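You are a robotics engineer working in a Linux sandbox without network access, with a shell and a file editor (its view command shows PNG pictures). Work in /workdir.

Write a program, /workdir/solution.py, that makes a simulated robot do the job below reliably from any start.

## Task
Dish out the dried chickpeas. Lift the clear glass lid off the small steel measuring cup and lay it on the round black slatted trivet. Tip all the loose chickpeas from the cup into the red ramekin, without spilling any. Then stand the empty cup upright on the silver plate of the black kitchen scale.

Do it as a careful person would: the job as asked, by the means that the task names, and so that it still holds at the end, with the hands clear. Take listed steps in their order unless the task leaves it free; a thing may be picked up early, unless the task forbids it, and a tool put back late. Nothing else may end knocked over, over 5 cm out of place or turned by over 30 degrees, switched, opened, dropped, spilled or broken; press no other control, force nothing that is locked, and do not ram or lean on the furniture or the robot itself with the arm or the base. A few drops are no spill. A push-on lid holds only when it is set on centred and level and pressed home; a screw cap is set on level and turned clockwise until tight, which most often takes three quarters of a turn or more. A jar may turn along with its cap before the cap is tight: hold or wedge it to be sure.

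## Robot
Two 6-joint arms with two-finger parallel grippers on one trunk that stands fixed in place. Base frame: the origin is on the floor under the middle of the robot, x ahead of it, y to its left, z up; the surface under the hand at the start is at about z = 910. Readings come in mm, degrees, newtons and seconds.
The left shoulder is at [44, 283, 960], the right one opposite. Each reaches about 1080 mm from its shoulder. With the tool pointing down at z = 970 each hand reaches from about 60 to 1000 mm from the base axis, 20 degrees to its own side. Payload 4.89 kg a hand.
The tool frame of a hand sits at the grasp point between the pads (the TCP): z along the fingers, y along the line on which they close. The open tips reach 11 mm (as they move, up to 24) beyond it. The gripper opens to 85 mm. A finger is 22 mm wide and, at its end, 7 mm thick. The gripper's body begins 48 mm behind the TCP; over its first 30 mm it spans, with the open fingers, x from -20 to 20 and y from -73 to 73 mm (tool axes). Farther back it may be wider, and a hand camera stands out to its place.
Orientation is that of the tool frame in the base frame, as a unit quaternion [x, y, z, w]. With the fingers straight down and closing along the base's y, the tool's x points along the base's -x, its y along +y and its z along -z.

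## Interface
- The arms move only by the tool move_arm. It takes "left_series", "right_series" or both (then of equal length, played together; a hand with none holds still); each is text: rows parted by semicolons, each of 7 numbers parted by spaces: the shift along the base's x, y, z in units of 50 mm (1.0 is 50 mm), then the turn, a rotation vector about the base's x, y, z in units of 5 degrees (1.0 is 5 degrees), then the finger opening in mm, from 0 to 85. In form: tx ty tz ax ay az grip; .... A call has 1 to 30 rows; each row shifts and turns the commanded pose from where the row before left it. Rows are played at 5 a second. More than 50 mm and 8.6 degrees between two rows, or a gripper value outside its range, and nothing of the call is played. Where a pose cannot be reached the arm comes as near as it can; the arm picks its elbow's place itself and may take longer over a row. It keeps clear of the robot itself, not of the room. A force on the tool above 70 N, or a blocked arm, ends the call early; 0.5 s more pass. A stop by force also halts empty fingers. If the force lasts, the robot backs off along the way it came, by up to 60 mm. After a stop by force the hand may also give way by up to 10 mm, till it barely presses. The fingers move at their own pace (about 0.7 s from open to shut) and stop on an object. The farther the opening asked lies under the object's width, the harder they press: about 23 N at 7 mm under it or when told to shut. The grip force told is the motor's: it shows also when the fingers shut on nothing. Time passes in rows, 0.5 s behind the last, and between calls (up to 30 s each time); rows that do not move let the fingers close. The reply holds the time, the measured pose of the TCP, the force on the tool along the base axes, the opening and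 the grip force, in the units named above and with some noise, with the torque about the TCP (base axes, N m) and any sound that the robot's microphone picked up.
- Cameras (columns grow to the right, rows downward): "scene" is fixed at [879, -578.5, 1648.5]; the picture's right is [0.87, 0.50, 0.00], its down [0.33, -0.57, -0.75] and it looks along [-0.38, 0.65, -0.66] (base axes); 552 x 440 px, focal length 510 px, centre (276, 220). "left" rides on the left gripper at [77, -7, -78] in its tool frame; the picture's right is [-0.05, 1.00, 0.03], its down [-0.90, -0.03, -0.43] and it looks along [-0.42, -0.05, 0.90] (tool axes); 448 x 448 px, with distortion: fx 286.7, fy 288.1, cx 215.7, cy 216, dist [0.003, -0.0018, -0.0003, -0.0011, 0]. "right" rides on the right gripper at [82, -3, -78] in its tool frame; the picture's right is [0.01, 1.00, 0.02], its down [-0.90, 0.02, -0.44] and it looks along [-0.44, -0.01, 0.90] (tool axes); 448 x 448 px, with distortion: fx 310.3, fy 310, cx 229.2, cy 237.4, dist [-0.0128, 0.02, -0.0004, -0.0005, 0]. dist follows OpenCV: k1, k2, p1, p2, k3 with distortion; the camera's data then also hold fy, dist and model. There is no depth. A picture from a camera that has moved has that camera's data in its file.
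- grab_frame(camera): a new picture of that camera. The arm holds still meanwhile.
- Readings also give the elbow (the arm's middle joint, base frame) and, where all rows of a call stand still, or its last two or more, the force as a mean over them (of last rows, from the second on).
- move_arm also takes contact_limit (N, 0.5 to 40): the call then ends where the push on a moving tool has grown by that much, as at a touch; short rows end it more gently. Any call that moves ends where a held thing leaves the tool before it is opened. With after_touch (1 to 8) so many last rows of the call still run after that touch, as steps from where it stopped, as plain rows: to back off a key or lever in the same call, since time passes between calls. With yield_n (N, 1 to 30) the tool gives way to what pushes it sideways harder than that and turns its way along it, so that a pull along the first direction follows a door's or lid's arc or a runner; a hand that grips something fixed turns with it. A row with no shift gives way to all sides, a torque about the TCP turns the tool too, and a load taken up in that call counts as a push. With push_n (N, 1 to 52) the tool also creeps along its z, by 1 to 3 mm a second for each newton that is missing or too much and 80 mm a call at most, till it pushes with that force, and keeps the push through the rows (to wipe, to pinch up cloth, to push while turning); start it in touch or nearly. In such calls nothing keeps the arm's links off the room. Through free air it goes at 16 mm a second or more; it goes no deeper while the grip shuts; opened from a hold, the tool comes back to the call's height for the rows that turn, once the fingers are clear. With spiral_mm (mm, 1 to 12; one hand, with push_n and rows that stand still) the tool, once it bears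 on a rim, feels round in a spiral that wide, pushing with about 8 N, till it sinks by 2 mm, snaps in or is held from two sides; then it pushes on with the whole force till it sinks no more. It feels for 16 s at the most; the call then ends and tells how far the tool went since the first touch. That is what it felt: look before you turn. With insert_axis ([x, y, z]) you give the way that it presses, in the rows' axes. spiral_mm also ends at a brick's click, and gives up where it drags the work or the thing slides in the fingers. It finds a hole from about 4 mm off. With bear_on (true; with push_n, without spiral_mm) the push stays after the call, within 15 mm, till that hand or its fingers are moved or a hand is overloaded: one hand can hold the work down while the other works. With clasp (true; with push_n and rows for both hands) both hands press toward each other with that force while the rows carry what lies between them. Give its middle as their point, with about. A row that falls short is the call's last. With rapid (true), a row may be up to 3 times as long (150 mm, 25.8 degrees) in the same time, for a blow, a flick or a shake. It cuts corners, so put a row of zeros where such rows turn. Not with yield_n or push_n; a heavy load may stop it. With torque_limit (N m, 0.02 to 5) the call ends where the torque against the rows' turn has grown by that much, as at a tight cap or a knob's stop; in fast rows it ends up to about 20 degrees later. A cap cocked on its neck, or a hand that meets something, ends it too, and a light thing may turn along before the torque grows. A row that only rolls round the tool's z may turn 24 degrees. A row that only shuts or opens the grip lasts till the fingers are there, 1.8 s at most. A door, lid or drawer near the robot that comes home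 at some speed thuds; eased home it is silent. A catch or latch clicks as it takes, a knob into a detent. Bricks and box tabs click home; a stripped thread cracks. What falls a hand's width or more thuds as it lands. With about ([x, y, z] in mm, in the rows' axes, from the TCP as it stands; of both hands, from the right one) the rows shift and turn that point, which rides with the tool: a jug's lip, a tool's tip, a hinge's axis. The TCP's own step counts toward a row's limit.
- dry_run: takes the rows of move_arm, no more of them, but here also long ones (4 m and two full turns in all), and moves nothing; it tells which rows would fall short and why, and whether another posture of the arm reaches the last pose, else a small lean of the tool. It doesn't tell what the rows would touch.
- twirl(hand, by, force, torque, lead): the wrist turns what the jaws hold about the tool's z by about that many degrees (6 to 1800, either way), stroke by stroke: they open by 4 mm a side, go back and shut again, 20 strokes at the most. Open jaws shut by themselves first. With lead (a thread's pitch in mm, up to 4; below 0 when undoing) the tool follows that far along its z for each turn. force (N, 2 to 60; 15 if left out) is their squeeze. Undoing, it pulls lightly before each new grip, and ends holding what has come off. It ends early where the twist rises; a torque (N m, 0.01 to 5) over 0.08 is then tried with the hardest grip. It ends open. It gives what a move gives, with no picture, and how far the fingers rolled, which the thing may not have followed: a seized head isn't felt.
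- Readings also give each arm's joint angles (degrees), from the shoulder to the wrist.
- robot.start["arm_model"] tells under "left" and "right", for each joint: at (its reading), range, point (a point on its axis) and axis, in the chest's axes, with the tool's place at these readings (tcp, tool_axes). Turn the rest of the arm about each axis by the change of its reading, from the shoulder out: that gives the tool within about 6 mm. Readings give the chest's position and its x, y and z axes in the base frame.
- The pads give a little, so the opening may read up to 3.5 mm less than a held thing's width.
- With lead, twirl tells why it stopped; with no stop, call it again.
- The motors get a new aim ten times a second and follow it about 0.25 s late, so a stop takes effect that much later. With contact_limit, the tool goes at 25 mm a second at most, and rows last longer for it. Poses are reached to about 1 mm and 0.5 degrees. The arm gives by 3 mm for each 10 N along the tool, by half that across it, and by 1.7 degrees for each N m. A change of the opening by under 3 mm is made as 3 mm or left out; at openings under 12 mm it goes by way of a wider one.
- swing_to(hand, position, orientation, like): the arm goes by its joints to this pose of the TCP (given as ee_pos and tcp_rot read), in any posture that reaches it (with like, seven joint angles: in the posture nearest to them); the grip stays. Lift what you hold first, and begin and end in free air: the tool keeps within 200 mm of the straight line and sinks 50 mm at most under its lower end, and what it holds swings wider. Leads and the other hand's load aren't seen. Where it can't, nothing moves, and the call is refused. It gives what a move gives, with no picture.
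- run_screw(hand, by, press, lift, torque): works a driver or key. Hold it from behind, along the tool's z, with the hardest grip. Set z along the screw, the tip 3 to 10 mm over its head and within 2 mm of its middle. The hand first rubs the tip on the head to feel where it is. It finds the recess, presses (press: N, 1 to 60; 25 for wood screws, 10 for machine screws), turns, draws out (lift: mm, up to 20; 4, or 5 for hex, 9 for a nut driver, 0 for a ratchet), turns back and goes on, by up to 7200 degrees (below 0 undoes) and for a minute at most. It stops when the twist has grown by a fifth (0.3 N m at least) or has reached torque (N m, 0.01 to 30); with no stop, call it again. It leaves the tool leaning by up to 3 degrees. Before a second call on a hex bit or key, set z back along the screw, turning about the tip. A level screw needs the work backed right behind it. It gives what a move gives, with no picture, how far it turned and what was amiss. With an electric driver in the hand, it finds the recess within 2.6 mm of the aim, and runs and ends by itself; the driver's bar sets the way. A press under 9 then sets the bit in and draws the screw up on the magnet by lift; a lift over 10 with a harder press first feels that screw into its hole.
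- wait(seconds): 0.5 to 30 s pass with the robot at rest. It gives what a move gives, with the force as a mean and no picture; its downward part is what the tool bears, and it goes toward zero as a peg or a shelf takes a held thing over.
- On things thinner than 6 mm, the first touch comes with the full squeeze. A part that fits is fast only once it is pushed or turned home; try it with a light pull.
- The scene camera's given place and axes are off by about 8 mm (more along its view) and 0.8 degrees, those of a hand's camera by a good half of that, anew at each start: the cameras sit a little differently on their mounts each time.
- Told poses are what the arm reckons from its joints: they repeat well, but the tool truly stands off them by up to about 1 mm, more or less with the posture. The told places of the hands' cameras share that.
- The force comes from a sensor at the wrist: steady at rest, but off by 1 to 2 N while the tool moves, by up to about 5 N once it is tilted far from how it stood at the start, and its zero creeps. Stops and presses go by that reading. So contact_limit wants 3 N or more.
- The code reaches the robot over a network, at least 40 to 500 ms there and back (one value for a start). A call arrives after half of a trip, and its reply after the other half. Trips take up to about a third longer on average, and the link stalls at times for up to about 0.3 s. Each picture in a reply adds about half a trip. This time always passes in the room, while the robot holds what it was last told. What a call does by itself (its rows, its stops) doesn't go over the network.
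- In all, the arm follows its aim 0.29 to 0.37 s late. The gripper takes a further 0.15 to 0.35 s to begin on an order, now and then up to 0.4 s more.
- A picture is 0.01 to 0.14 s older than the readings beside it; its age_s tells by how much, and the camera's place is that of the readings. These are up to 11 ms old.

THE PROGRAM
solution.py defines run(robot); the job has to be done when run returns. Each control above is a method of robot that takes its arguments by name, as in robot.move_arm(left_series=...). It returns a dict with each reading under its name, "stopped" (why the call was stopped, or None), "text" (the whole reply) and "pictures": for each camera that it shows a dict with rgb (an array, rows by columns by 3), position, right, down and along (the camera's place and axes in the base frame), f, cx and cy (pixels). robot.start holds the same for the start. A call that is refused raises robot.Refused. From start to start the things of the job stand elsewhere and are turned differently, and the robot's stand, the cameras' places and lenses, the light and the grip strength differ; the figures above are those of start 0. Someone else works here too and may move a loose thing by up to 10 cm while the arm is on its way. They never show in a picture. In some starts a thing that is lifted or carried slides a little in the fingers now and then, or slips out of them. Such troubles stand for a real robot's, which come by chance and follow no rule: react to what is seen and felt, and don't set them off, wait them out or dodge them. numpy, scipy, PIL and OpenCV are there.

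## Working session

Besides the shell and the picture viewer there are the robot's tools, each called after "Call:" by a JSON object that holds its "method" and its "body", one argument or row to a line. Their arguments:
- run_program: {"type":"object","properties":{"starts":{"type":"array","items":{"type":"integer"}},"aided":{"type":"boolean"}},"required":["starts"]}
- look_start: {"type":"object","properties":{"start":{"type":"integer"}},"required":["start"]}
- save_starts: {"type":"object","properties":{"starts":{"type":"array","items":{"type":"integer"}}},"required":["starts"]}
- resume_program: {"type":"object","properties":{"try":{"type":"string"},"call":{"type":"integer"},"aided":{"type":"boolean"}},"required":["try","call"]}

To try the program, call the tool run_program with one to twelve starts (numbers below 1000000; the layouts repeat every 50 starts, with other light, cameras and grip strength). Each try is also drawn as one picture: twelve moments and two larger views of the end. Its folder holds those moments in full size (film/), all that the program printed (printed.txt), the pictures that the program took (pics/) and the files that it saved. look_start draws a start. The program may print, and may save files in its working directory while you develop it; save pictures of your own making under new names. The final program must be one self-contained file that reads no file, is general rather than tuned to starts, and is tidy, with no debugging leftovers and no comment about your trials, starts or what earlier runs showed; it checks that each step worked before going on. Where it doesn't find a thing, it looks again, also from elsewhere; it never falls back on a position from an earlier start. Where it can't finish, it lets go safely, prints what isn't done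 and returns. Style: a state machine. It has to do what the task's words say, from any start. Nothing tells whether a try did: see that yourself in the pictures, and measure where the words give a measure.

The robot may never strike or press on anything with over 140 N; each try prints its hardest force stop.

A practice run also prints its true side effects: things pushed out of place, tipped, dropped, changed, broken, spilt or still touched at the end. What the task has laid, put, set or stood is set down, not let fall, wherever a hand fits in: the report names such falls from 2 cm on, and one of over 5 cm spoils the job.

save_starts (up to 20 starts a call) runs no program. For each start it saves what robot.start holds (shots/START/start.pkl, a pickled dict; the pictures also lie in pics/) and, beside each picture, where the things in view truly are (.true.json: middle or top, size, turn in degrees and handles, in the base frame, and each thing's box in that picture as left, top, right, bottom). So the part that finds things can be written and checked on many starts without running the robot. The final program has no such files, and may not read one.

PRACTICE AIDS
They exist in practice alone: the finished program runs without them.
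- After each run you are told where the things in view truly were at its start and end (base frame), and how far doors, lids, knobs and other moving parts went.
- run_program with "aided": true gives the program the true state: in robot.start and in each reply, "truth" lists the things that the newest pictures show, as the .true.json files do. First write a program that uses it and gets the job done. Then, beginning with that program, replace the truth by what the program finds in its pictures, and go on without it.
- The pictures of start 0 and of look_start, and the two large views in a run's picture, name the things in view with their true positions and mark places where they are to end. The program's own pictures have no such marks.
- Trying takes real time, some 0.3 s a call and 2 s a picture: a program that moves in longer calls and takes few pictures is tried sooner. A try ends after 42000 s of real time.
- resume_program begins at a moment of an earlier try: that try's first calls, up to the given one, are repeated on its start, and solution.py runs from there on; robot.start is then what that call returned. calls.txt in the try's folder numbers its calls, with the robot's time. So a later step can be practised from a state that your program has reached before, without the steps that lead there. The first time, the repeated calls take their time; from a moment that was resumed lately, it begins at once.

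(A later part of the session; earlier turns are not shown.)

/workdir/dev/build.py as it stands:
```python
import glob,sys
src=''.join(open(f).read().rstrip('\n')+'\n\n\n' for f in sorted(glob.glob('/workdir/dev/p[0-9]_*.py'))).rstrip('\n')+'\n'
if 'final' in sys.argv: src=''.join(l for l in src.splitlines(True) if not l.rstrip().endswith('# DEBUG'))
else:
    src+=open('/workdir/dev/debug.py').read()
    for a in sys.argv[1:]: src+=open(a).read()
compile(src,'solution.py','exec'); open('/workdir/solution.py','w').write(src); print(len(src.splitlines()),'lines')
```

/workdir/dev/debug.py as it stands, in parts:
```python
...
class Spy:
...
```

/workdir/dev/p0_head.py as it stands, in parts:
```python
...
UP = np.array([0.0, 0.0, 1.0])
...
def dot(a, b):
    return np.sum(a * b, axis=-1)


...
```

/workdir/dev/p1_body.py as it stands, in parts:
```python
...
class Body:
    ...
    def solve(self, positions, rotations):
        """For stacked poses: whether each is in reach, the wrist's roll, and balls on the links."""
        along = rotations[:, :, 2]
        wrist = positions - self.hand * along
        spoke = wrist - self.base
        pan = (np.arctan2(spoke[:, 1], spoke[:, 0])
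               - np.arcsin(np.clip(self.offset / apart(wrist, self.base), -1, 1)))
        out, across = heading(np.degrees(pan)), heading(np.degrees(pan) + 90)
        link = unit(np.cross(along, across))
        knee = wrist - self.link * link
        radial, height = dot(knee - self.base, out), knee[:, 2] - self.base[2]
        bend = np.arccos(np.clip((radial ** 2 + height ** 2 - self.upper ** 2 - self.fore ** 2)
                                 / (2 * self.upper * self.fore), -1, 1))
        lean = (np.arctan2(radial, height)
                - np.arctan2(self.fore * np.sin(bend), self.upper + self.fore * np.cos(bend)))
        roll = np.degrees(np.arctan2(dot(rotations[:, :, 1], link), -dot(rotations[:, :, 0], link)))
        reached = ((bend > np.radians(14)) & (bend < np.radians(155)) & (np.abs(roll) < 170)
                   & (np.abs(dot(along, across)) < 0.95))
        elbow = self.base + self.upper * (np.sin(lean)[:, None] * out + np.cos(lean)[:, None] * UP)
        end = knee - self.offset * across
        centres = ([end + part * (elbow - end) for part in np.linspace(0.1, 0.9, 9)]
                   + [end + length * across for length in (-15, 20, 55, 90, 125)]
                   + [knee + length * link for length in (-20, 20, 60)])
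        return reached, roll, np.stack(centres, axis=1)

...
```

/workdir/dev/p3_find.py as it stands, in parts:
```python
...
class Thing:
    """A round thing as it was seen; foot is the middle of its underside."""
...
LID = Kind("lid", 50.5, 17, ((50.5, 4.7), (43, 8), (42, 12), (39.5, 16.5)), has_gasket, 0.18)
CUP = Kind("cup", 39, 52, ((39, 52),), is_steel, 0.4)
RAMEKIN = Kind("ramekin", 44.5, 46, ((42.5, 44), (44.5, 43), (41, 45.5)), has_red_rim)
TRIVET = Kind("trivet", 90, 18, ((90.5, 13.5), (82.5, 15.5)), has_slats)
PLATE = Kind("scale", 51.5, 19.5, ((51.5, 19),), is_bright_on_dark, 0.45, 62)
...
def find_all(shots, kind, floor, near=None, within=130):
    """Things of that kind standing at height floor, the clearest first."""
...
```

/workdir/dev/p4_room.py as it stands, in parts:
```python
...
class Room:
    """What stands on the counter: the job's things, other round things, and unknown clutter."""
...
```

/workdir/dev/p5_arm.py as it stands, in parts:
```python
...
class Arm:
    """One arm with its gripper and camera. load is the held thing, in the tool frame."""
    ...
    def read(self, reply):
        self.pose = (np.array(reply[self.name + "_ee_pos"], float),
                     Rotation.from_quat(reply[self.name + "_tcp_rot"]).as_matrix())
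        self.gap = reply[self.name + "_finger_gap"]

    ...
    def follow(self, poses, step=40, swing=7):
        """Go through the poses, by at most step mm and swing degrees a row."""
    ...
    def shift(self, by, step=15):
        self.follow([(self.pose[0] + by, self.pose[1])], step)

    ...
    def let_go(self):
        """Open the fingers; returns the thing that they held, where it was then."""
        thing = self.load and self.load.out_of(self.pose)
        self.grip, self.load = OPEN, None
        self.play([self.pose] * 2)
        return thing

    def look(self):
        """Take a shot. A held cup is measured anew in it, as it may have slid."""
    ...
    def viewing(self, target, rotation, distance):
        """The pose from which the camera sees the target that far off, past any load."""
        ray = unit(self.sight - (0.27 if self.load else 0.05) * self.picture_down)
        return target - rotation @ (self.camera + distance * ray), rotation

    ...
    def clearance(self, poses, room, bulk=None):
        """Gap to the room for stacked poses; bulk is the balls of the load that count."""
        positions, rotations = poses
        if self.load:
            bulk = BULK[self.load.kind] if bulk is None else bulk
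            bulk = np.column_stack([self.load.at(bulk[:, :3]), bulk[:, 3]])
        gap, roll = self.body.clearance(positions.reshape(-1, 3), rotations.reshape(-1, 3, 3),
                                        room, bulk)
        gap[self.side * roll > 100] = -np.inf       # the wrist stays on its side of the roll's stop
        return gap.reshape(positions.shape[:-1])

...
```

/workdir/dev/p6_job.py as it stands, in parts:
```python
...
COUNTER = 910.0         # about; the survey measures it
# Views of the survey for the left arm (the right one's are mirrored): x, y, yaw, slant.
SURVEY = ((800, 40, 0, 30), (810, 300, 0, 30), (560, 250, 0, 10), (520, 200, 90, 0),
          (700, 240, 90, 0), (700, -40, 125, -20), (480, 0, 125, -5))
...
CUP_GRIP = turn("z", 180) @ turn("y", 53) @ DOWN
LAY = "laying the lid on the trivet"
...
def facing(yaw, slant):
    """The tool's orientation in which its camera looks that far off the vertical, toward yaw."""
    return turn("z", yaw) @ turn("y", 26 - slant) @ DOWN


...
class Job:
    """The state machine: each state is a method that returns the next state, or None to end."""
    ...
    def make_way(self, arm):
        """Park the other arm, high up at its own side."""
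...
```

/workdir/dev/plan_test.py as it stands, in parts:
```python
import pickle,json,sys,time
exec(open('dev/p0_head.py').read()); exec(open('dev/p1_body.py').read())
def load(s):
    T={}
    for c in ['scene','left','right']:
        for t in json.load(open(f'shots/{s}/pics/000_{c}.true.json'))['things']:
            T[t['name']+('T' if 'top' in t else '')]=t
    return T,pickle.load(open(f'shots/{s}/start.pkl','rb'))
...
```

```bash
cd /workdir; cat > dev/x1.py <<'E'

def run(robot):
    robot=Spy(robot)
    A=Arm.__new__(Arm); A.robot=robot; A.name='right'; A.read(robot.start); A.grip=55.2; A.load=Thing(CUP,CUP_GRIP.T@[0,0,-46],CUP_GRIP.T)
    robot.grab_frame(camera='scene'); robot.grab_frame(camera='right')
    for k in range(16):
        r=robot.move_arm(right_series='0.1 -0.02 0 0 0 -0.05 55.2'); t=TRUTH['measuring cup']
        print(r['clock'],r['right_ee_pos'],r['right_force'],r['right_finger_gap'],r['right_finger_force'],r['right_joint angles'][3:],t['centre'],t['yaw'],t['tilt'])
        if r['stopped']: print([l for l in r['text'].splitlines() if not l.startswith(('left','chest','right'))]); break
    robot.grab_frame(camera='scene'); robot.grab_frame(camera='right')
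E
python dev/build.py dev/x1.py; cat runs/013_start19/calls.txt | tail -5
```

```text
1144 lines
76 138.1 s move_arm
77 141.0 s move_arm
78 142.4 s move_arm
79 143.7 s move_arm
80 144.9 s move_arm
```

Call:
{"method": "resume_program", "body": {
  "try": "013_start19",
  "call": 79,
  "aided": true
}}

```text
start 19: the program ran to its end; ended at 147 s after 7 calls; force stops 0; side effects: measuring cup was dropped, not set down; picture: runs/014_start19/film.png
truly, at the start (base frame, mm): glass jar lid middle [482.0, 5.0, 979.0], turned -89.0 degrees; trivet top [512.0, 229.0, 936.0], turned -66.0 degrees; measuring cup middle [483.0, -37.0, 944.0], turned -89.0 degrees; ramekin middle [840.0, 90.0, 941.0], turned 10.0 degrees; scale plate top [922.0, -60.0, 938.0], turned -91.0 degrees; coconut oil bowl middle [503.0, -235.0, 952.0], turned -89.0 degrees; ribbed glass bowl middle [633.0, -93.0, 963.0], turned -145.0 degrees; coconut oil lump middle [493.0, -223.0, 931.0]; trivet middle [512.0, 229.0, 927.0], turned -66.0 degrees; coconut oil lump middle [526.0, -244.0, 931.0]; coconut oil lump middle [488.0, -255.0, 929.0]; lavender bottle cap middle [549.0, -314.0, 979.0], turned -70.0 degrees; coconut oil lump middle [516.0, -260.0, 930.0]; hot plate dial middle [696.0, 341.0, 986.0], turned to 0.0 degrees (shut 0.0, open 165.0); lavender oil bottle middle [549.0, -314.0, 950.0], turned -70.0 degrees; tea tree bottle cap middle [556.0, -371.0, 979.0], turned -129.0 degrees
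truly, at the end (base frame, mm): glass jar lid middle [514.0, 229.0, 945.0], turned -87.0 degrees; trivet top [512.0, 229.0, 936.0], turned -66.0 degrees; measuring cup middle [676.0, 49.0, 944.0], turned 117.0 degrees; ramekin middle [840.0, 90.0, 941.0], turned 10.0 degrees; scale plate top [922.0, -60.0, 938.0], turned -91.0 degrees; ribbed glass bowl middle [633.0, -94.0, 963.0], turned -145.0 degrees; scale power button middle [849.0, -11.0, 938.0], slid to -0.0 (shut 0.0, open 2.0); scale tare button middle [847.0, -105.0, 938.0], slid to -0.0 (shut 0.0, open 2.0); kitchen scale middle [900.0, -59.0, 928.0], turned -91.0 degrees; shea butter lump middle [662.0, -286.0, 933.0]; shea butter bowl middle [644.0, -296.0, 952.0], turned -79.0 degrees; shea butter lump middle [627.0, -280.0, 929.0]; coconut oil bowl middle [503.0, -235.0, 952.0], turned -89.0 degrees; shea butter lump middle [630.0, -303.0, 931.0]; coconut oil lump middle [493.0, -223.0, 931.0]; lavender bottle cap middle [549.0, -314.0, 979.0], turned -70.0 degrees
truly, parts that move: hot plate dial turns from 0 (shut) to 165 (open) degrees: 0 at the start, 0 to 0 on the way, 0 at the end; scale power button slides from 0 (shut) to 2 (open) mm: -0 at the start, -0 to -0 on the way, -0 at the end; scale tare button slides from 0 (shut) to 2 (open) mm: -0 at the start, -0 to -0 on the way, -0 at the end
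144.8 [696.6, -25.7, 1078.4] [-0.6, 0.4, -0.6] 78.3 27.7 [93.3, 143.3, 42.3, 124.4] [684.0, -66.0, 1057.0] -108.0 1
145.7 [701.9, -27.4, 1079.0] [-0.7, 0.9, 0.9] 78.3 0.0 [92.7, 143.5, 42.5, 124.9] [691.0, -61.0, 1027.0] -107.0 14
146.4 [704.8, -27.0, 1079.1] [-1.0, 0.1, 0.6] 55.2 0.0 [92.2, 143.2, 42.5, 124.9] [676.0, 49.0, 944.0] 117.0 0
['clock: 146.4', 'stopped in row 1 (right hand): the held thing left the tool; the commanded pose is now the measured one']
```

```bash
cd /workdir; python - <<'E'
s=open('dev/p1_body.py').read()
s=s.replace("& (np.abs(dot(along, across)) < 0.95))","& (dot(along, across) > -0.77) & (dot(along, across) < 0.95))")
open('dev/p1_body.py','w').write(s)
s=open('dev/p5_arm.py').read()
s=s.replace('''        gap[self.side * roll > 100] = -np.inf       # the wrist stays on its side of the roll's stop
        return gap.reshape(positions.shape[:-1])''','''        gap, roll = gap.reshape(positions.shape[:-1]), roll.reshape(positions.shape[:-1])
        if gap.ndim == 2:       # each row is a path, which can't roll through the wrist's stop
            gap[:, 1:][np.abs(np.diff(roll)) > 180] = -np.inf
        return gap''')
open('dev/p5_arm.py','w').write(s)
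s=open('dev/p6_job.py').read()
s=s.replace("((800, 40, 0, 30), (810, 300, 0, 30),","((760, 80, 0, 30), (780, 300, 0, 30),")
open('dev/p6_job.py','w').write(s)
E
cat > dev/x1.py <<'E'

def run(robot):
    robot=Spy(robot); st=dict(robot.start); st['pictures']={n:robot.grab_frame(camera=n)['pictures'][n] for n in('left','right')}
    st['arm_model']=MODEL; robot.start=st
    J=Job(robot); J.right.let_go(); J.right.shift(60*UP); J.to_do.discard(LAY)
    J.left.mount.error,J.right.mount.error=np.array(CAL[1]),np.array(CAL[2]); shots=[]
    for arm in (J.right,J.left):
        J.make_way(arm)
        for x,y,yaw,slant in SURVEY: arm.follow([arm.viewing(np.array([x,arm.side*y,COUNTER]),facing(arm.side*yaw,slant),440)]); shots.append(arm.look())
    J.room=Room(shots,CAL[0],{k:find_all(shots,k,CAL[0]+f)[0] for k,f in((PLATE,0),(TRIVET,0),(RAMEKIN,0),(LID,18),(CUP,0))})
    J.survey=J.decide; J.run()
E
python - <<'E'
import pickle
d=pickle.load(open('/workdir/shots/19/start.pkl','rb')); c=pickle.load(open('/workdir/runs/009_start19/cal.pkl','rb'))
open('/workdir/dev/x1.py','a').write(f"\nMODEL={d['arm_model']!r}\nCAL={(float(c[0]),c[1].tolist(),c[2].tolist())!r}\n")
E
python dev/build.py dev/x1.py; tail -2 runs/014_start19/calls.txt
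```

```text
1150 lines
85 146.4 s grab_frame
86 146.5 s grab_frame
```

Call:
{"method": "resume_program", "body": {
  "try": "014_start19",
  "call": 84,
  "aided": true
}}

```text
start 19: the program ran to its end; ended at 246 s after 59 calls; force stops 0; side effects: measuring cup was dropped, not set down; picture: runs/015_start19/film.png
truly, at the start (base frame, mm): glass jar lid middle [482.0, 5.0, 979.0], turned -89.0 degrees; trivet top [512.0, 229.0, 936.0], turned -66.0 degrees; measuring cup middle [483.0, -37.0, 944.0], turned -89.0 degrees; ramekin middle [840.0, 90.0, 941.0], turned 10.0 degrees; scale plate top [922.0, -60.0, 938.0], turned -91.0 degrees; coconut oil bowl middle [503.0, -235.0, 952.0], turned -89.0 degrees; ribbed glass bowl middle [633.0, -93.0, 963.0], turned -145.0 degrees; coconut oil lump middle [493.0, -223.0, 931.0]; trivet middle [512.0, 229.0, 927.0], turned -66.0 degrees; coconut oil lump middle [526.0, -244.0, 931.0]; coconut oil lump middle [488.0, -255.0, 929.0]; lavender bottle cap middle [549.0, -314.0, 979.0], turned -70.0 degrees; coconut oil lump middle [516.0, -260.0, 930.0]; hot plate dial middle [696.0, 341.0, 986.0], turned to 0.0 degrees (shut 0.0, open 165.0); lavender oil bottle middle [549.0, -314.0, 950.0], turned -70.0 degrees; tea tree bottle cap middle [556.0, -371.0, 979.0], turned -129.0 degrees
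truly, at the end (base frame, mm): glass jar lid middle [514.0, 229.0, 945.0], turned -87.0 degrees; trivet top [512.0, 229.0, 936.0], turned -66.0 degrees; measuring cup middle [689.0, 42.0, 944.0], turned 55.0 degrees; ramekin middle [840.0, 90.0, 941.0], turned 10.0 degrees; scale plate top [922.0, -60.0, 938.0], turned -91.0 degrees; tea tree bottle cap middle [556.0, -371.0, 979.0], turned -129.0 degrees; pot holder middle [498.0, 521.0, 924.0], turned -111.0 degrees; lavender bottle cap middle [549.0, -314.0, 979.0], turned -70.0 degrees; tea tree oil bottle middle [556.0, -371.0, 950.0], turned -129.0 degrees; teaspoon middle [444.0, -656.0, 925.0], turned 71.0 degrees; spoon middle [511.0, -623.0, 927.0], turned 84.0 degrees; lavender oil bottle middle [549.0, -314.0, 950.0], turned -70.0 degrees; coconut oil bowl middle [503.0, -235.0, 952.0], turned -89.0 degrees; coconut oil lump middle [488.0, -255.0, 929.0]; coconut oil lump middle [516.0, -260.0, 930.0]; coconut oil lump middle [493.0, -223.0, 931.0]
truly, parts that move: hot plate dial turns from 0 (shut) to 165 (open) degrees: 0 at the start, 0 to 0 on the way, 0 at the end; scale power button slides from 0 (shut) to 2 (open) mm: -0 at the start, -0 to -0 on the way, -0 at the end; scale tare button slides from 0 (shut) to 2 (open) mm: -0 at the start, -0 to -0 on the way, -0 at the end
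take_cup: there is no room to take the cup
take_cup: there is no room to take the cup
take_cup: there is no room to take the cup
take_cup: there is no room to take the cup
take_cup: there is no room to take the cup
take_cup: there is no room to take the cup
Not done: tipping the chickpeas into the ramekin; standing the cup on the scale.
```

```bash
cd /workdir && ls dev && wc -l dev/p*.py && cat dev/p0_head.py dev/p1_body.py dev/build.py
```

```text
aided1.py
atlas.py
bare.py
build.py
cal
cam0.py
common.py
cover.py
debug.py
lib0.py
mont.py
p0_head.py
p1_body.py
p2_cam.py
p3_find.py
p4_room.py
p5_arm.py
p6_job.py
pan.py
plan_test.py
stats0.py
summ.py
t1.py
t_cal.py
t_close.py
t_find.py
t_hand.py
t_pea.py
v1.py
x1.py
   86 dev/p0_head.py
   62 dev/p1_body.py
  168 dev/p2_cam.py
  209 dev/p3_find.py
   52 dev/p4_room.py
  141 dev/p5_arm.py
  372 dev/p6_job.py
    6 dev/pan.py
   43 dev/plan_test.py
 1139 total
"""Dish out the chickpeas: lid onto the trivet, chickpeas into the ramekin, cup onto the scale.

Lengths are in mm, angles in degrees; a pose is a (position, rotation matrix) pair in the base
frame. The job itself is the state machine in class Job at the end of the file.
"""
from collections import Counter
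from contextlib import suppress
from copy import copy
from dataclasses import dataclass, replace
from itertools import combinations, product

import cv2
import numpy as np
from scipy import ndimage
from scipy.optimize import least_squares, minimize
from scipy.spatial.transform import Rotation

UP = np.array([0.0, 0.0, 1.0])
DOWN = np.diag([-1.0, 1.0, -1.0])       # fingers down, closing along y
OPEN = 85.0


# ---------------------------------------------------------------------------- geometry

def turn(axis, angle):
    """Rotation matrix (or a stack of them) about the base's 'x', 'y' or 'z'."""
    angle = np.asarray(angle, float)
    vectors = np.radians(angle).reshape(-1, 1) * np.eye(3)["xyz".index(axis)]
    return Rotation.from_rotvec(vectors).as_matrix().reshape(angle.shape + (3, 3))


def heading(angle):
    """Level unit vector(s) at that angle from the base's x."""
    return turn("z", angle)[..., 0]


def bearing(vector):
    return np.degrees(np.arctan2(vector[1], vector[0]))


def unit(vector):
    return vector / np.linalg.norm(vector, axis=-1, keepdims=True)


def dot(a, b):
    return np.sum(a * b, axis=-1)


def apart(a, b):
    """Level distance between points."""
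    return np.linalg.norm(np.asarray(a)[..., :2] - np.asarray(b)[..., :2], axis=-1)


def turn_by(vector):
    return Rotation.from_rotvec(vector, degrees=True).as_matrix()


def turn_between(first, second):
    """Rotation vector, in degrees, that takes one orientation to the other."""
    return Rotation.from_matrix(second @ first.T).as_rotvec(degrees=True)


def subdivide(poses, step, swing):
    """The poses after the first, with more put in so that no step is longer than given."""
    fine = []
    for (p0, r0), (p1, r1) in zip(poses, poses[1:]):
        spin = turn_between(r0, r1)
        count = 1 + int(0.999 * max(np.linalg.norm(p1 - p0) / step, np.linalg.norm(spin) / swing))
        for part in np.arange(1, count + 1) / count:
            fine.append((p0 + part * (p1 - p0), turn_by(part * spin) @ r0))
    return fine


def stack(poses):
    return np.array([p for p, _ in poses]), np.array([r for _, r in poses])


def circles(rings):
    """Points (circle, point, xyz) on circles round the z axis, given as (radius, height)."""
    return np.array([radius * heading(np.arange(0, 360, 5)) + height * UP
                     for radius, height in rings])


BALL = circles((np.cos(angle), np.sin(angle)) for angle in np.linspace(-1.5, 1.5, 11))


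# ---------------------------------------------------------------------------- the arm's body

class Body:
    """Reach and shape of one arm, in the posture (elbow up, wrist out) that it starts in."""

    # Balls that cover the gripper: x, y, z in the tool frame, and radius.
    GRIPPER = np.array([(0, side * y, z, r) for side in (-1, 1) for y, z, r in
                        [(46, 3, 11), (48, -15, 13), (54, -36, 18), (56, -56, 20), (50, -76, 22),
                         (28, -60, 20)]] +
                       [(0, 0, z, r) for z, r in
                        [(-100, 38), (-130, 42), (-165, 42), (-200, 42), (-235, 42), (-262, 42)]],
                       float)

    def __init__(self, model, chest, camera):
        points = np.array(model["point"]) + chest
        tcp, along = np.array(model["tcp"]) + chest, np.array(model["tool_axes"][2])
        across = np.array(model["axis"][1])
        self.base = points[0]
        self.hand = (tcp - points[5]) @ along
        wrist = tcp - self.hand * along
        self.offset = (wrist - self.base) @ across
        self.link = np.linalg.norm(wrist - points[5])
        self.upper, self.fore = (np.linalg.norm(np.cross(points[i + 1] - points[i], across))
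                                 for i in (2, 3))
        self.balls = np.vstack([self.GRIPPER, [*(camera + [5, 0, -11]), 29],
                                [*(camera + [-25, 0, -32]), 20]])

    def solve(self, positions, rotations):
        """For stacked poses: whether each is in reach, the wrist's roll, and balls on the links."""
        along = rotations[:, :, 2]
        wrist = positions - self.hand * along
        spoke = wrist - self.base
        pan = (np.arctan2(spoke[:, 1], spoke[:, 0])
               - np.arcsin(np.clip(self.offset / apart(wrist, self.base), -1, 1)))
        out, across = heading(np.degrees(pan)), heading(np.degrees(pan) + 90)
        link = unit(np.cross(along, across))
        knee = wrist - self.link * link
        radial, height = dot(knee - self.base, out), knee[:, 2] - self.base[2]
        bend = np.arccos(np.clip((radial ** 2 + height ** 2 - self.upper ** 2 - self.fore ** 2)
                                 / (2 * self.upper * self.fore), -1, 1))
        lean = (np.arctan2(radial, height)
                - np.arctan2(self.fore * np.sin(bend), self.upper + self.fore * np.cos(bend)))
        roll = np.degrees(np.arctan2(dot(rotations[:, :, 1], link), -dot(rotations[:, :, 0], link)))
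        reached = ((bend > np.radians(14)) & (bend < np.radians(155)) & (np.abs(roll) < 170)
                   & (dot(along, across) > -0.77) & (dot(along, across) < 0.95))
        elbow = self.base + self.upper * (np.sin(lean)[:, None] * out + np.cos(lean)[:, None] * UP)
        end = knee - self.offset * across
        centres = ([end + part * (elbow - end) for part in np.linspace(0.1, 0.9, 9)]
                   + [end + length * across for length in (-15, 20, 55, 90, 125)]
                   + [knee + length * link for length in (-20, 20, 60)])
        return reached, roll, np.stack(centres, axis=1)

    def clearance(self, positions, rotations, room, load=None):
        """For stacked poses: the gap between arm (with its load) and room, -inf out of reach."""
        reached, roll, links = self.solve(positions, rotations)
        balls = self.balls if load is None else np.vstack([self.balls, load])
        centres = positions[:, None] + np.einsum("nij,kj->nki", rotations, balls[:, :3])
        gap = np.minimum((room.distance(centres) - balls[:, 3]).min(axis=1),
                         room.distance(links).min(axis=1) - 46)
        return np.where(reached, gap, -np.inf), roll


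import glob,sys
src=''.join(open(f).read().rstrip('\n')+'\n\n\n' for f in sorted(glob.glob('/workdir/dev/p[0-9]_*.py'))).rstrip('\n')+'\n'
if 'final' in sys.argv: src=''.join(l for l in src.splitlines(True) if not l.rstrip().endswith('# DEBUG'))
else:
    src+=open('/workdir/dev/debug.py').read()
    for a in sys.argv[1:]: src+=open(a).read()
compile(src,'solution.py','exec'); open('/workdir/solution.py','w').write(src); print(len(src.splitlines()),'lines')
```

```bash
cd /workdir && cat dev/p4_room.py dev/p5_arm.py
```

```text
# ---------------------------------------------------------------------------- the room

class Room:
    """What stands on the counter: the job's things, other round things, and unknown clutter."""

    CLUTTER = 80        # height taken for whatever hides the counter and is no known thing

    def __init__(self, shots, level, things):
        self.level, self.things, self.others = level, things, []
        seen = [thing for kind in BYSTANDERS for thing in find_all(shots, kind, level)]
        for thing in sorted(seen, key=lambda thing: -thing.score):
            if all(apart(thing.foot, other.foot) > 0.75 * (thing.radius + other.radius)
                   for other in [*things.values(), *self.others]):
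                self.others.append(thing)
        self.chart = Chart(2.0)
        unknown = ~bare_counter(shots, self.chart, level)
        for thing in things.values():
            unknown &= apart(self.chart.xy, thing.foot) > thing.radius + thing.kind.skirt + 20
        unknown = cv2.morphologyEx(unknown.astype(np.uint8), cv2.MORPH_OPEN,
                                   cv2.getStructuringElement(cv2.MORPH_ELLIPSE, (23, 23)))
        self.to_clutter = ndimage.distance_transform_edt(unknown == 0) * self.chart.cell - 10

    def distance(self, points):
        """From each point to the nearest surface."""
        cells = np.moveaxis((points[..., :2] - self.chart.low) / self.chart.cell, -1, 0)
        blocks = [(ndimage.map_coordinates(self.to_clutter, cells, order=0, mode="nearest"),
                   self.level + self.CLUTTER)]
        blocks += [(apart(points, thing.foot) - thing.radius - thing.kind.skirt, thing.top[2])
                   for thing in [*self.things.values(), *self.others]]
        nearest = points[..., 2] - self.level
        for beside, top in blocks:
            nearest = np.minimum(nearest, np.hypot(beside.clip(0), (points[..., 2] - top).clip(0)))
        return nearest

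    def without(self, *kinds):
        room = copy(self)
        room.things = {kind: thing for kind, thing in self.things.items() if kind not in kinds}
        return room


def bare_counter(shots, chart, level):
    """The cells of the chart where several shots show the same pattern at the counter's height."""
    def around(values):
        return cv2.GaussianBlur(values, (0, 0), 7 / chart.cell)

    patterns, seen = zip(*(chart.pattern(shot, level) for shot in shots))
    patterns = [np.clip(pattern, -0.05, 0.05) for pattern in patterns]
    strength = [np.sqrt(around(pattern ** 2) + 1e-6) for pattern in patterns]
    return sum((around(patterns[a] * patterns[b]) > 0.65 * strength[a] * strength[b])
               & seen[a] & seen[b] for a, b in combinations(range(len(shots)), 2)) >= 2


# ---------------------------------------------------------------------------- moving an arm

class Trouble(Exception):
    """Something did not go as it should."""


class Arm:
    """One arm with its gripper and camera. load is the held thing, in the tool frame."""

    def __init__(self, robot, name):
        self.robot, self.name, self.side = robot, name, 1 if name == "left" else -1
        self.grip, self.load, self.mount = OPEN, None, Mount()
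        self.read(robot.start)
        picture = robot.start["pictures"][name]
        self.camera = (picture["position"] - self.pose[0]) @ self.pose[1]
        self.sight, self.picture_down = (picture[key] @ self.pose[1] for key in ("along", "down"))
        self.body = Body(robot.start["arm_model"][name], np.array(robot.start["chest position"]),
                         self.camera)

    def read(self, reply):
        self.pose = (np.array(reply[self.name + "_ee_pos"], float),
                     Rotation.from_quat(reply[self.name + "_tcp_rot"]).as_matrix())
        self.gap = reply[self.name + "_finger_gap"]

    @property
    def lost_load(self):
        return self.load is not None and self.gap < self.grip + 8

    def play(self, poses, **limits):
        """One call of move_arm through these poses; returns why it was stopped, or None."""
        rows = [[*((p1 - p0) / 50), *(turn_between(r0, r1) / 5), self.grip]
                for (p0, r0), (p1, r1) in zip([self.pose] + poses, poses)]
        series = ";".join(" ".join(f"{value:.5f}" for value in row) for row in rows)
        reply = self.robot.move_arm(**{self.name + "_series": series}, **limits)
        self.read(reply)
        trace(self, reply, poses)  # DEBUG
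        if self.lost_load:
            raise Trouble(f"the {self.load.kind.name} slipped out of the fingers")
        return reply["stopped"]

    def follow(self, poses, step=40, swing=7):
        """Go through the poses, by at most step mm and swing degrees a row."""
        while poses:
            fine = subdivide([self.pose] + poses, step, swing)
            part, poses = fine[:29], fine[29:]
            stopped = self.play(part + part[-1:])
            if (np.linalg.norm(part[-1][0] - self.pose[0]) > 6
                    or np.linalg.norm(turn_between(self.pose[1], part[-1][1])) > 3):
                raise Trouble(stopped or f"the {self.name} arm fell short")

    def shift(self, by, step=15):
        self.follow([(self.pose[0] + by, self.pose[1])], step)

    def feel(self, pose, step=2.5, force=4):
        """Go slowly to the pose; returns whether a touch ended the move."""
        fine = subdivide([self.pose, pose], step, 2) + [pose]
        return any(self.play(fine[k:k + 30], contact_limit=force) for k in range(0, len(fine), 30))

    def close_on(self, thing, width):
        """Shut the fingers; returns whether they hold something of that width."""
        self.grip = width - 22
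        self.play([self.pose] * 2)
        if abs(self.gap - width) < 6:
            self.load = thing.into(self.pose)
        return self.load is not None

    def let_go(self):
        """Open the fingers; returns the thing that they held, where it was then."""
        thing = self.load and self.load.out_of(self.pose)
        self.grip, self.load = OPEN, None
        self.play([self.pose] * 2)
        return thing

    def look(self):
        """Take a shot. A held cup is measured anew in it, as it may have slid."""
        shot = Shot(self.robot.grab_frame(camera=self.name)["pictures"][self.name],
                    self.mount, self.pose)
        if self.load:
            held = self.load.out_of(self.pose)
            if held.kind is CUP:
                held = fit_held_cup(shot, held)
                self.load = held.into(self.pose)
            shot.hide(held.at(circles([(held.kind.radius + 3, held.kind.circles[0][1])])))
        keep(self, shot)  # DEBUG
        return shot

    def viewing(self, target, rotation, distance):
        """The pose from which the camera sees the target that far off, past any load."""
        ray = unit(self.sight - (0.27 if self.load else 0.05) * self.picture_down)
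        return target - rotation @ (self.camera + distance * ray), rotation

    def holding(self, foot, axes):
        """The pose (or stacked poses) that give the load this foot and these axes."""
        rotation = axes @ self.load.axes.T
        return foot - rotation @ self.load.foot, rotation

    def clearance(self, poses, room, bulk=None):
        """Gap to the room for stacked poses; bulk is the balls of the load that count."""
        positions, rotations = poses
        if self.load:
            bulk = BULK[self.load.kind] if bulk is None else bulk
            bulk = np.column_stack([self.load.at(bulk[:, :3]), bulk[:, 3]])
        gap, roll = self.body.clearance(positions.reshape(-1, 3), rotations.reshape(-1, 3, 3),
                                        room, bulk)
        gap, roll = gap.reshape(positions.shape[:-1]), roll.reshape(positions.shape[:-1])
        if gap.ndim == 2:       # each row is a path, which can't roll through the wrist's stop
            gap[:, 1:][np.abs(np.diff(roll)) > 180] = -np.inf
        return gap

    def travel(self, goal, room):
        """Go to the pose by the lowest straight way that is well clear of everything.

        A wide turn is made the long way round where the wrist's stop bars the short one.
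        """
        (start, rotation), end = self.pose, goal[0]
        spins = [turn_between(rotation, goal[1])]
        if np.linalg.norm(spins[0]) > 90:
            spins.append(spins[0] - 360 * unit(spins[0]))
        ways = []
        for spin, height in product(spins, (0, 110, 125, 140, 160, 180, 210, 250)):
            first, last = (np.append(p[:2], max(p[2], room.level + height)) for p in (start, end))
            ways.append([(first + part * (last - first), turn_by(part * spin) @ rotation)
                         for part in np.linspace(0, 1, 2 + int(np.linalg.norm(spin) / 120))])
        gaps = np.array([self.clearance(stack(way[:1] + subdivide(way, 12, 5)), room).min()
                         for way in ways])
        best = np.argmax(np.minimum(gaps, 15))
        note('travel', best, gaps[best])  # DEBUG
        if gaps[best] < 0:
            raise Trouble(f"the {self.name} arm finds no free way")
        self.follow(ways[best] + [goal], *((20, 5) if self.load else (40, 7)))


def ball_ring(radius, height, size):
    return [(*point, size) for point in circles([(radius, height)])[0, ::6]]


HANDLE = np.array([(x, 0, 50, 11) for x in range(50, 120, 17)], float)
BULK = {LID: np.array(ball_ring(44, 7, 9) + ball_ring(20, 8, 8)),
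        CUP: np.vstack([ball_ring(29, 11, 12) + ball_ring(28, 40, 13), HANDLE])}
```

```bash
cd /workdir && cat dev/p6_job.py
```

```text
# ---------------------------------------------------------------------------- the job

COUNTER = 910.0         # about; the survey measures it
# Views of the survey for the left arm (the right one's are mirrored): x, y, yaw, slant.
SURVEY = ((760, 80, 0, 30), (780, 300, 0, 30), (560, 250, 0, 10), (520, 200, 90, 0),
          (700, 240, 90, 0), (700, -40, 125, -20), (480, 0, 125, -5))
# The tool in the frame of the held cup, whose x points to the lip that is poured over.
CUP_GRIP = turn("z", 180) @ turn("y", 53) @ DOWN

LAY = "laying the lid on the trivet"
POUR = "tipping the chickpeas into the ramekin"
STAND = "standing the cup on the scale"


def facing(yaw, slant):
    """The tool's orientation in which its camera looks that far off the vertical, toward yaw."""
    return turn("z", yaw) @ turn("y", 26 - slant) @ DOWN


def roomiest(gaps, cost, what):
    """Index of the choice with most room for its cost."""
    best = np.argmax(np.minimum(gaps, 25) - cost)
    note('choice', what, best, gaps[best], gaps.max())  # DEBUG
    if gaps[best] < -8:
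        raise Trouble(f"there is no room to {what}")
    return best


def pouring(arm, ramekin, tilt, way, first, last):
    """The poses that tilt the cup toward way, with its lip low over the ramekin.

    On the way down the cup rolls about its own axis, from first to last degrees off that way.
    """
    cup = arm.load
    roll = last + (first - last) * np.clip(1 - tilt / 80, 0, 1)
    tipped = turn("z", way) @ turn("y", tilt)
    angle = np.radians(np.maximum(tilt, 1))
    over = 7 + np.minimum(62 * np.cos(angle), 32 / np.tan(angle)).clip(0)
    lip = ramekin.top + over[..., None] * UP - 15 * heading(way)
    return arm.holding(lip - tipped @ (cup.size * np.array([CUP.radius, 0, CUP.height])),
                       tipped @ turn("z", -roll - bearing(cup.axes[2])))


class Job:
    """The state machine: each state is a method that returns the next state, or None to end."""

    TRIES = 6

    def __init__(self, robot):
        self.robot = robot
        self.left, self.right = Arm(robot, "left"), Arm(robot, "right")
        self.room = None
        self.to_do = {LAY, POUR, STAND}
        self.failures = Counter()

    def run(self):
        state = self.survey
        while state:
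            note('STATE', state.__name__)  # DEBUG
            try:
                state = state()
            except (Trouble, self.robot.Refused) as trouble:
                print(f"{state.__name__}: {trouble}")
                note('TROUBLE', trouble)  # DEBUG
                self.failures[state] += 1
                state = self.recover if self.failures[state] < self.TRIES else self.give_up

    # ---- states

    def decide(self):
        """Go on with the first step that is not done."""
        if self.room is None:
            return self.survey
        if LAY in self.to_do:
            return self.lay_lid if self.left.load else self.take_lid
        if self.to_do and not self.right.load:
            return self.take_cup
        if self.to_do:
            return self.pour if POUR in self.to_do else self.stand_cup
        return self.review

    def survey(self):
        """Look over the counter with both hands, set the cameras right and find everything."""
        again, shots = self.failures[self.survey], []
        for arm in (self.right, self.left):
            self.make_way(arm)
            for x, y, yaw, slant in SURVEY:
                target = np.array([x - 15 * again, arm.side * y, COUNTER])
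                arm.follow([arm.viewing(target, facing(arm.side * (yaw - 12 * again), slant), 440)])
                shots.append(arm.look())
        level = calibrate(shots, COUNTER)
        if level is None:
            raise Trouble("the pictures don't agree on the counter")
        things = {}
        for kind, floor in ((PLATE, 0), (TRIVET, 0), (RAMEKIN, 0), (LID, CUP.height)):
            found = [thing for thing in find_all(shots, kind, level + floor)
                     if all(apart(thing.foot, other.foot) > 70 for other in things.values())]
            if not found:
                raise Trouble(f"the {kind.name} is not found")
            things[kind] = found[0]
            judge(found[0])  # DEBUG
        things[CUP] = Thing(CUP, things[LID].foot - CUP.height * UP, np.eye(3))
        self.room = Room(shots, level, things)
        return self.decide

    def take_lid(self):
        """The lid lies plug up: the fingers go down beside the plug till they touch its flange."""
        arm = self.left
        self.make_way(arm)
        lid, shots = self.locate(arm, LID, [facing(80, 26), facing(-90, 26)], 175)
        if self.rests_on(lid, TRIVET, 25):
            return self.check_lid
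        lid = refine(shots, lid, shift=0.7, rise=1, size=0.005, lean=2)
        judge(lid)  # DEBUG
        axes = lid.axes if lid.lean > 5 else np.eye(3)
        lid = replace(lid, axes=axes)
        yaws = np.arange(-60, 121, 10)
        rotations = axes @ turn("z", yaws) @ DOWN
        gaps = arm.clearance((np.tile(lid.top + 6 * UP, (len(yaws), 1)), rotations),
                             self.room.without(LID))
        rotation = rotations[roomiest(gaps, 0.02 * abs(yaws), "take the lid")]
        above = lid.top + 32 * axes[:, 2], rotation
        arm.travel(above, self.room)
        self.confirm(arm, lid, 2.5)
        touched = arm.feel((lid.top - 7 * axes[:, 2], rotation))
        note('lid touch', touched, arm.pose[0] - lid.top)  # DEBUG
        if not touched or arm.pose[0][2] > lid.top[2] + 6:
            arm.follow([above], 10)
            raise Trouble("the fingers didn't come down on the lid's flange")
        arm.shift(3 * axes[:, 2])
        self.pick_up(arm, lid, 79.5, above)
        arm.shift(25 * UP, 8)
        return self.decide

    def lay_lid(self):
        arm = self.left
        hand = turn("z", -bearing(-arm.load.axes[0])) @ arm.load.axes.T
        trivet, _ = self.locate(arm, TRIVET, [hand], 200)
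        rest = trivet.top - hand @ arm.load.foot, hand
        arm.travel((rest[0] + 45 * UP, hand), self.room)
        self.confirm(arm, trivet, 8)
        arm.shift(-27 * UP)
        self.set_down(arm, rest)
        arm.shift(45 * UP)
        return self.check_lid

    def check_lid(self):
        """The lid has to lie flat and wholly on the trivet."""
        self.make_way(self.left)
        self.locate(self.left, TRIVET, [facing(0, 26)], 230)
        lid, _ = self.locate(self.left, LID, [facing(0, 26), facing(90, 26)], 190)
        if not self.rests_on(lid, TRIVET, 35):
            self.to_do.add(LAY)
            raise Trouble("the lid doesn't lie on the trivet")
        self.to_do.discard(LAY)
        return self.decide if self.to_do else self.finish

    def take_cup(self):
        """Take the cup under its rim, from the handle's side, with the camera looking into it."""
        arm = self.right
        self.make_way(arm)
        cup, shots = self.locate(arm, CUP, [facing(-70, 10), facing(-120, -15)], 220)
        cup = with_handle(shots, cup)
        if cup is None:
            raise Trouble("the cup's handle is not found")
        judge(cup)  # DEBUG
        middle = cup.top - 6 * UP
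        off_handle = np.arange(140, 221, 4)
        rotations = cup.axes @ turn("z", off_handle) @ CUP_GRIP
        gaps = np.min([arm.clearance((middle - back * rotations[:, :, 2], rotations),
                                     self.room.without(CUP)) for back in (0, 25, 50)], axis=0)
        rotation = rotations[roomiest(gaps, 0.15 * abs(off_handle - 148), "take the cup")]
        before = middle - 45 * rotation[:, 2], rotation
        arm.travel(before, self.room)
        self.confirm(arm, cup, 3)
        if arm.feel((middle, rotation), step=5, force=5) and np.linalg.norm(arm.pose[0] - middle) > 4:
            arm.follow([before], 10)
            raise Trouble("the fingers met something on their way round the cup")
        self.pick_up(arm, cup, 78, before)
        arm.shift(64 * UP, 10)
        return self.decide

    def pour(self):
        """Tilt the cup over the ramekin till it is empty."""
        arm = self.right
        ramekin, _ = self.locate(arm, RAMEKIN, [self.carrying(70)], 250)
        ways, firsts, lasts = (grid.reshape(-1, 1) for grid in np.meshgrid(
            np.arange(70, 251, 10), np.arange(0, 121, 20), np.arange(-30, 31, 10)))
        tilts = np.array([0, 15, 30, 45, 60, 70, 80, 90, 100, 110, 118])
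        gaps = arm.clearance(pouring(arm, ramekin, tilts, ways, firsts, lasts), self.room, HANDLE)
        cost = 0.1 * abs(lasts) + 0.03 * abs(firsts - lasts) + 0.01 * ways
        best = roomiest(gaps.min(axis=1), cost.ravel(), "pour")
        plan = ways[best], firsts[best], lasts[best]
        note('plan', plan)  # DEBUG

        def tilting(*tilts):
            return list(zip(*pouring(arm, ramekin, np.array(tilts), *plan)))

        arm.travel(tilting(0)[0], self.room)
        arm.follow(tilting(*range(5, 61, 5)), 15, 6)
        try:
            ramekin = self.confirm(arm, ramekin, 6)
        except Trouble:
            arm.follow(tilting(*range(60, -1, -5)), 15, 6)
            raise
        arm.follow(tilting(*range(60, 85, 2)), 5, 3)
        arm.look()
        arm.follow(tilting(*range(84, 92, 2), *range(92, 116)), 5, 3)
        for _ in range(3):
            self.robot.wait(seconds=1)
            left_over = grainy_area(arm.look(), arm.load.out_of(arm.pose))
            note('left over', left_over)  # DEBUG
            if left_over < 150:
                break
            arm.follow(tilting(*[119, 115] * 5, 119), 5, 5)
        arm.follow(tilting(*range(115, 44, -5)), 15, 6)
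        arrived = grainy_area(arm.look(), ramekin)
        note('arrived', arrived)  # DEBUG
        if left_over < 1200 and arrived > 2000:
            self.to_do.discard(POUR)
        arm.follow(tilting(*range(45, -1, -5)), 15, 6)
        if POUR in self.to_do:
            raise Trouble("the chickpeas are not all in the ramekin")
        return self.decide

    def stand_cup(self):
        arm = self.right
        plate, _ = self.locate(arm, PLATE, [self.carrying(50)], 290)
        ways = np.arange(20, 141, 5)
        positions, rotations = arm.holding(plate.top, self.carrying(ways) @ arm.load.axes)
        nearby = positions + 30 * UP - 85 * heading(ways)
        gaps = np.minimum(arm.clearance((positions, rotations), self.room, HANDLE),
                          arm.clearance((nearby + 70 * UP, rotations), self.room))
        best = roomiest(gaps, 0.05 * abs(ways - 50), "stand the cup on the scale")
        arm.travel(self.raised_clear(arm, (nearby[best], rotations[best])), self.room)
        self.confirm(arm, plate, 6)
        rest = arm.holding(plate.top, self.carrying(ways[best]) @ arm.load.axes)
        arm.travel((rest[0] + 18 * UP, rest[1]), self.room)
        self.set_down(arm, rest)
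        arm.shift(30 * UP - 30 * rest[1][:, 2], 10)
        return self.check_cup

    def check_cup(self):
        """The cup has to stand wholly on the plate."""
        cup, _ = self.locate(self.right, CUP, [self.right.pose[1]], 190)
        if not self.rests_on(cup, PLATE, 15):
            raise Trouble("the cup doesn't stand on the scale's plate")
        self.to_do.discard(STAND)
        return self.decide

    def review(self):
        return self.check_lid

    def recover(self):
        """After trouble: a hand that has lost its load opens and rises."""
        for arm in (self.left, self.right):
            if arm.lost_load:
                self.robot.wait(seconds=1)
                thing = arm.let_go()
                self.room.things[thing.kind] = Thing(
                    thing.kind, np.append(thing.foot[:2], self.room.level), np.eye(3))
                arm.shift(40 * UP)
        return self.decide

    def give_up(self):
        """Set down whatever is held on the nearest free part of the counter."""
        for arm in (self.left, self.right):
            if arm.load:
                with suppress(Trouble, self.robot.Refused):
                    held = arm.load.out_of(arm.pose)
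                    offsets = circles((radius, 0) for radius in range(0, 300, 20)).reshape(-1, 3)
                    feet = np.append(held.foot[:2], self.room.level + 14) + offsets
                    positions, rotation = arm.holding(feet, turn("z", bearing(held.axes[:, 0])))
                    gaps = arm.clearance((positions, np.tile(rotation, (len(feet), 1, 1))), self.room)
                    best = roomiest(gaps, 0.01 * apart(feet, held.foot), "set the load down")
                    arm.travel((positions[best], rotation), self.room)
                with suppress(Trouble, self.robot.Refused):
                    arm.feel((np.append(arm.pose[0][:2], self.room.level), arm.pose[1]))
                with suppress(Trouble, self.robot.Refused):
                    arm.let_go()
                    arm.shift(30 * UP - 30 * arm.pose[1][:, 2], 10)
        return self.finish

    def finish(self):
        for arm in (self.left, self.right):
            with suppress(Trouble, self.robot.Refused):
                self.make_way(arm)
        undone = [step for step in (LAY, POUR, STAND) if step in self.to_do]
        print("Not done: " + "; ".join(undone) + "." if undone else "The job is done.")

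    # ---- what the states share

    def make_way(self, arm):
        """Park the other arm, high up at its own side."""
        other = self.left if arm is self.right else self.right
        position, rotation = other.pose
        park = np.array([350, other.side * 460, COUNTER + 330])
        if np.linalg.norm(position - park) > 20:
            lifted = np.append(position[:2], max(position[2], COUNTER + 190))
            other.follow([(lifted, rotation), (park, DOWN)])

    def carrying(self, way):
        """The right hand's orientation that holds the cup level, with the fingers toward way."""
        axes = self.right.load.axes
        return turn("z", way - bearing(axes[2])) @ axes.T

    def raised_clear(self, arm, pose):
        """The pose, raised as far as it takes to be clear of the room."""
        poses = [(pose[0] + rise * UP, pose[1]) for rise in range(0, 120, 10)]
        return poses[np.argmax(np.minimum(arm.clearance(stack(poses), self.room), 15))]

    def spot(self, shots, kind, within=130):
        """Find a thing near where it was last seen and note its place; None if it isn't there."""
        floors = {LID: (0, TRIVET.height, CUP.height), CUP: (0, PLATE.height)}.get(kind, (0,))
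        found = [thing for floor in floors for thing in find_all(
            shots, kind, self.room.level + floor, self.room.things[kind].foot, within)]
        if not found:
            note('not spotted', kind.name)  # DEBUG
            return None
        self.room.things[kind] = max(found, key=lambda thing: thing.score)
        judge(self.room.things[kind], found, shots)  # DEBUG
        return self.room.things[kind]

    def locate(self, arm, kind, rotations, distance):
        """Measure a thing from close by; where it is missed, look from farther off and aside."""
        misses = 0
        for attempt in range(7):
            expected, shots = self.room.things[kind], []
            for rotation in rotations:
                view = arm.viewing(expected.top, turn("z", 15 * (attempt % 3)) @ rotation,
                                   distance + 50 * min(misses, 3))
                arm.travel(self.raised_clear(arm, view), self.room)
                shots.append(arm.look())
            thing = self.spot(shots, kind, 130 + 30 * misses)
            if thing and apart(thing.foot, expected.foot) < 25:
                return thing, shots
            misses = 0 if thing else misses + 1
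        raise Trouble(f"the {kind.name} is not found")

    def confirm(self, arm, thing, tolerance):
        """A last look from where the hand is: the thing must not have been moved."""
        now = self.spot([arm.look()], thing.kind, 15)
        if now is None or apart(now.foot, thing.foot) > tolerance:
            raise Trouble(f"the {thing.kind.name} is no longer where it was")
        return now

    def rests_on(self, thing, kind, tolerance):
        support = self.room.things[kind].top
        return apart(thing.foot, support) < tolerance and abs(thing.foot[2] - support[2]) < 5

    def pick_up(self, arm, thing, width, retreat):
        if not arm.close_on(thing, thing.size * width):
            arm.let_go()
            arm.follow([retreat], 10)
            raise Trouble(f"the fingers didn't get hold of the {thing.kind.name}")
        del self.room.things[thing.kind]

    def set_down(self, arm, rest):
        """Lower the load till it touches, which it has to do near that pose, and let go."""
        start = arm.pose
        touched = arm.feel((rest[0] - 9 * UP, rest[1]), step=2)
        note('set', touched, arm.pose[0] - rest[0])  # DEBUG
        if not touched or arm.pose[0][2] > rest[0][2] + 12:
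            arm.follow([start], 10)
            raise Trouble(f"the {arm.load.kind.name} didn't touch down where it should")
        thing = arm.let_go()
        self.room.things[thing.kind] = thing


def run(robot):
    return debug_run(robot)  # DEBUG
    Job(robot).run()
```

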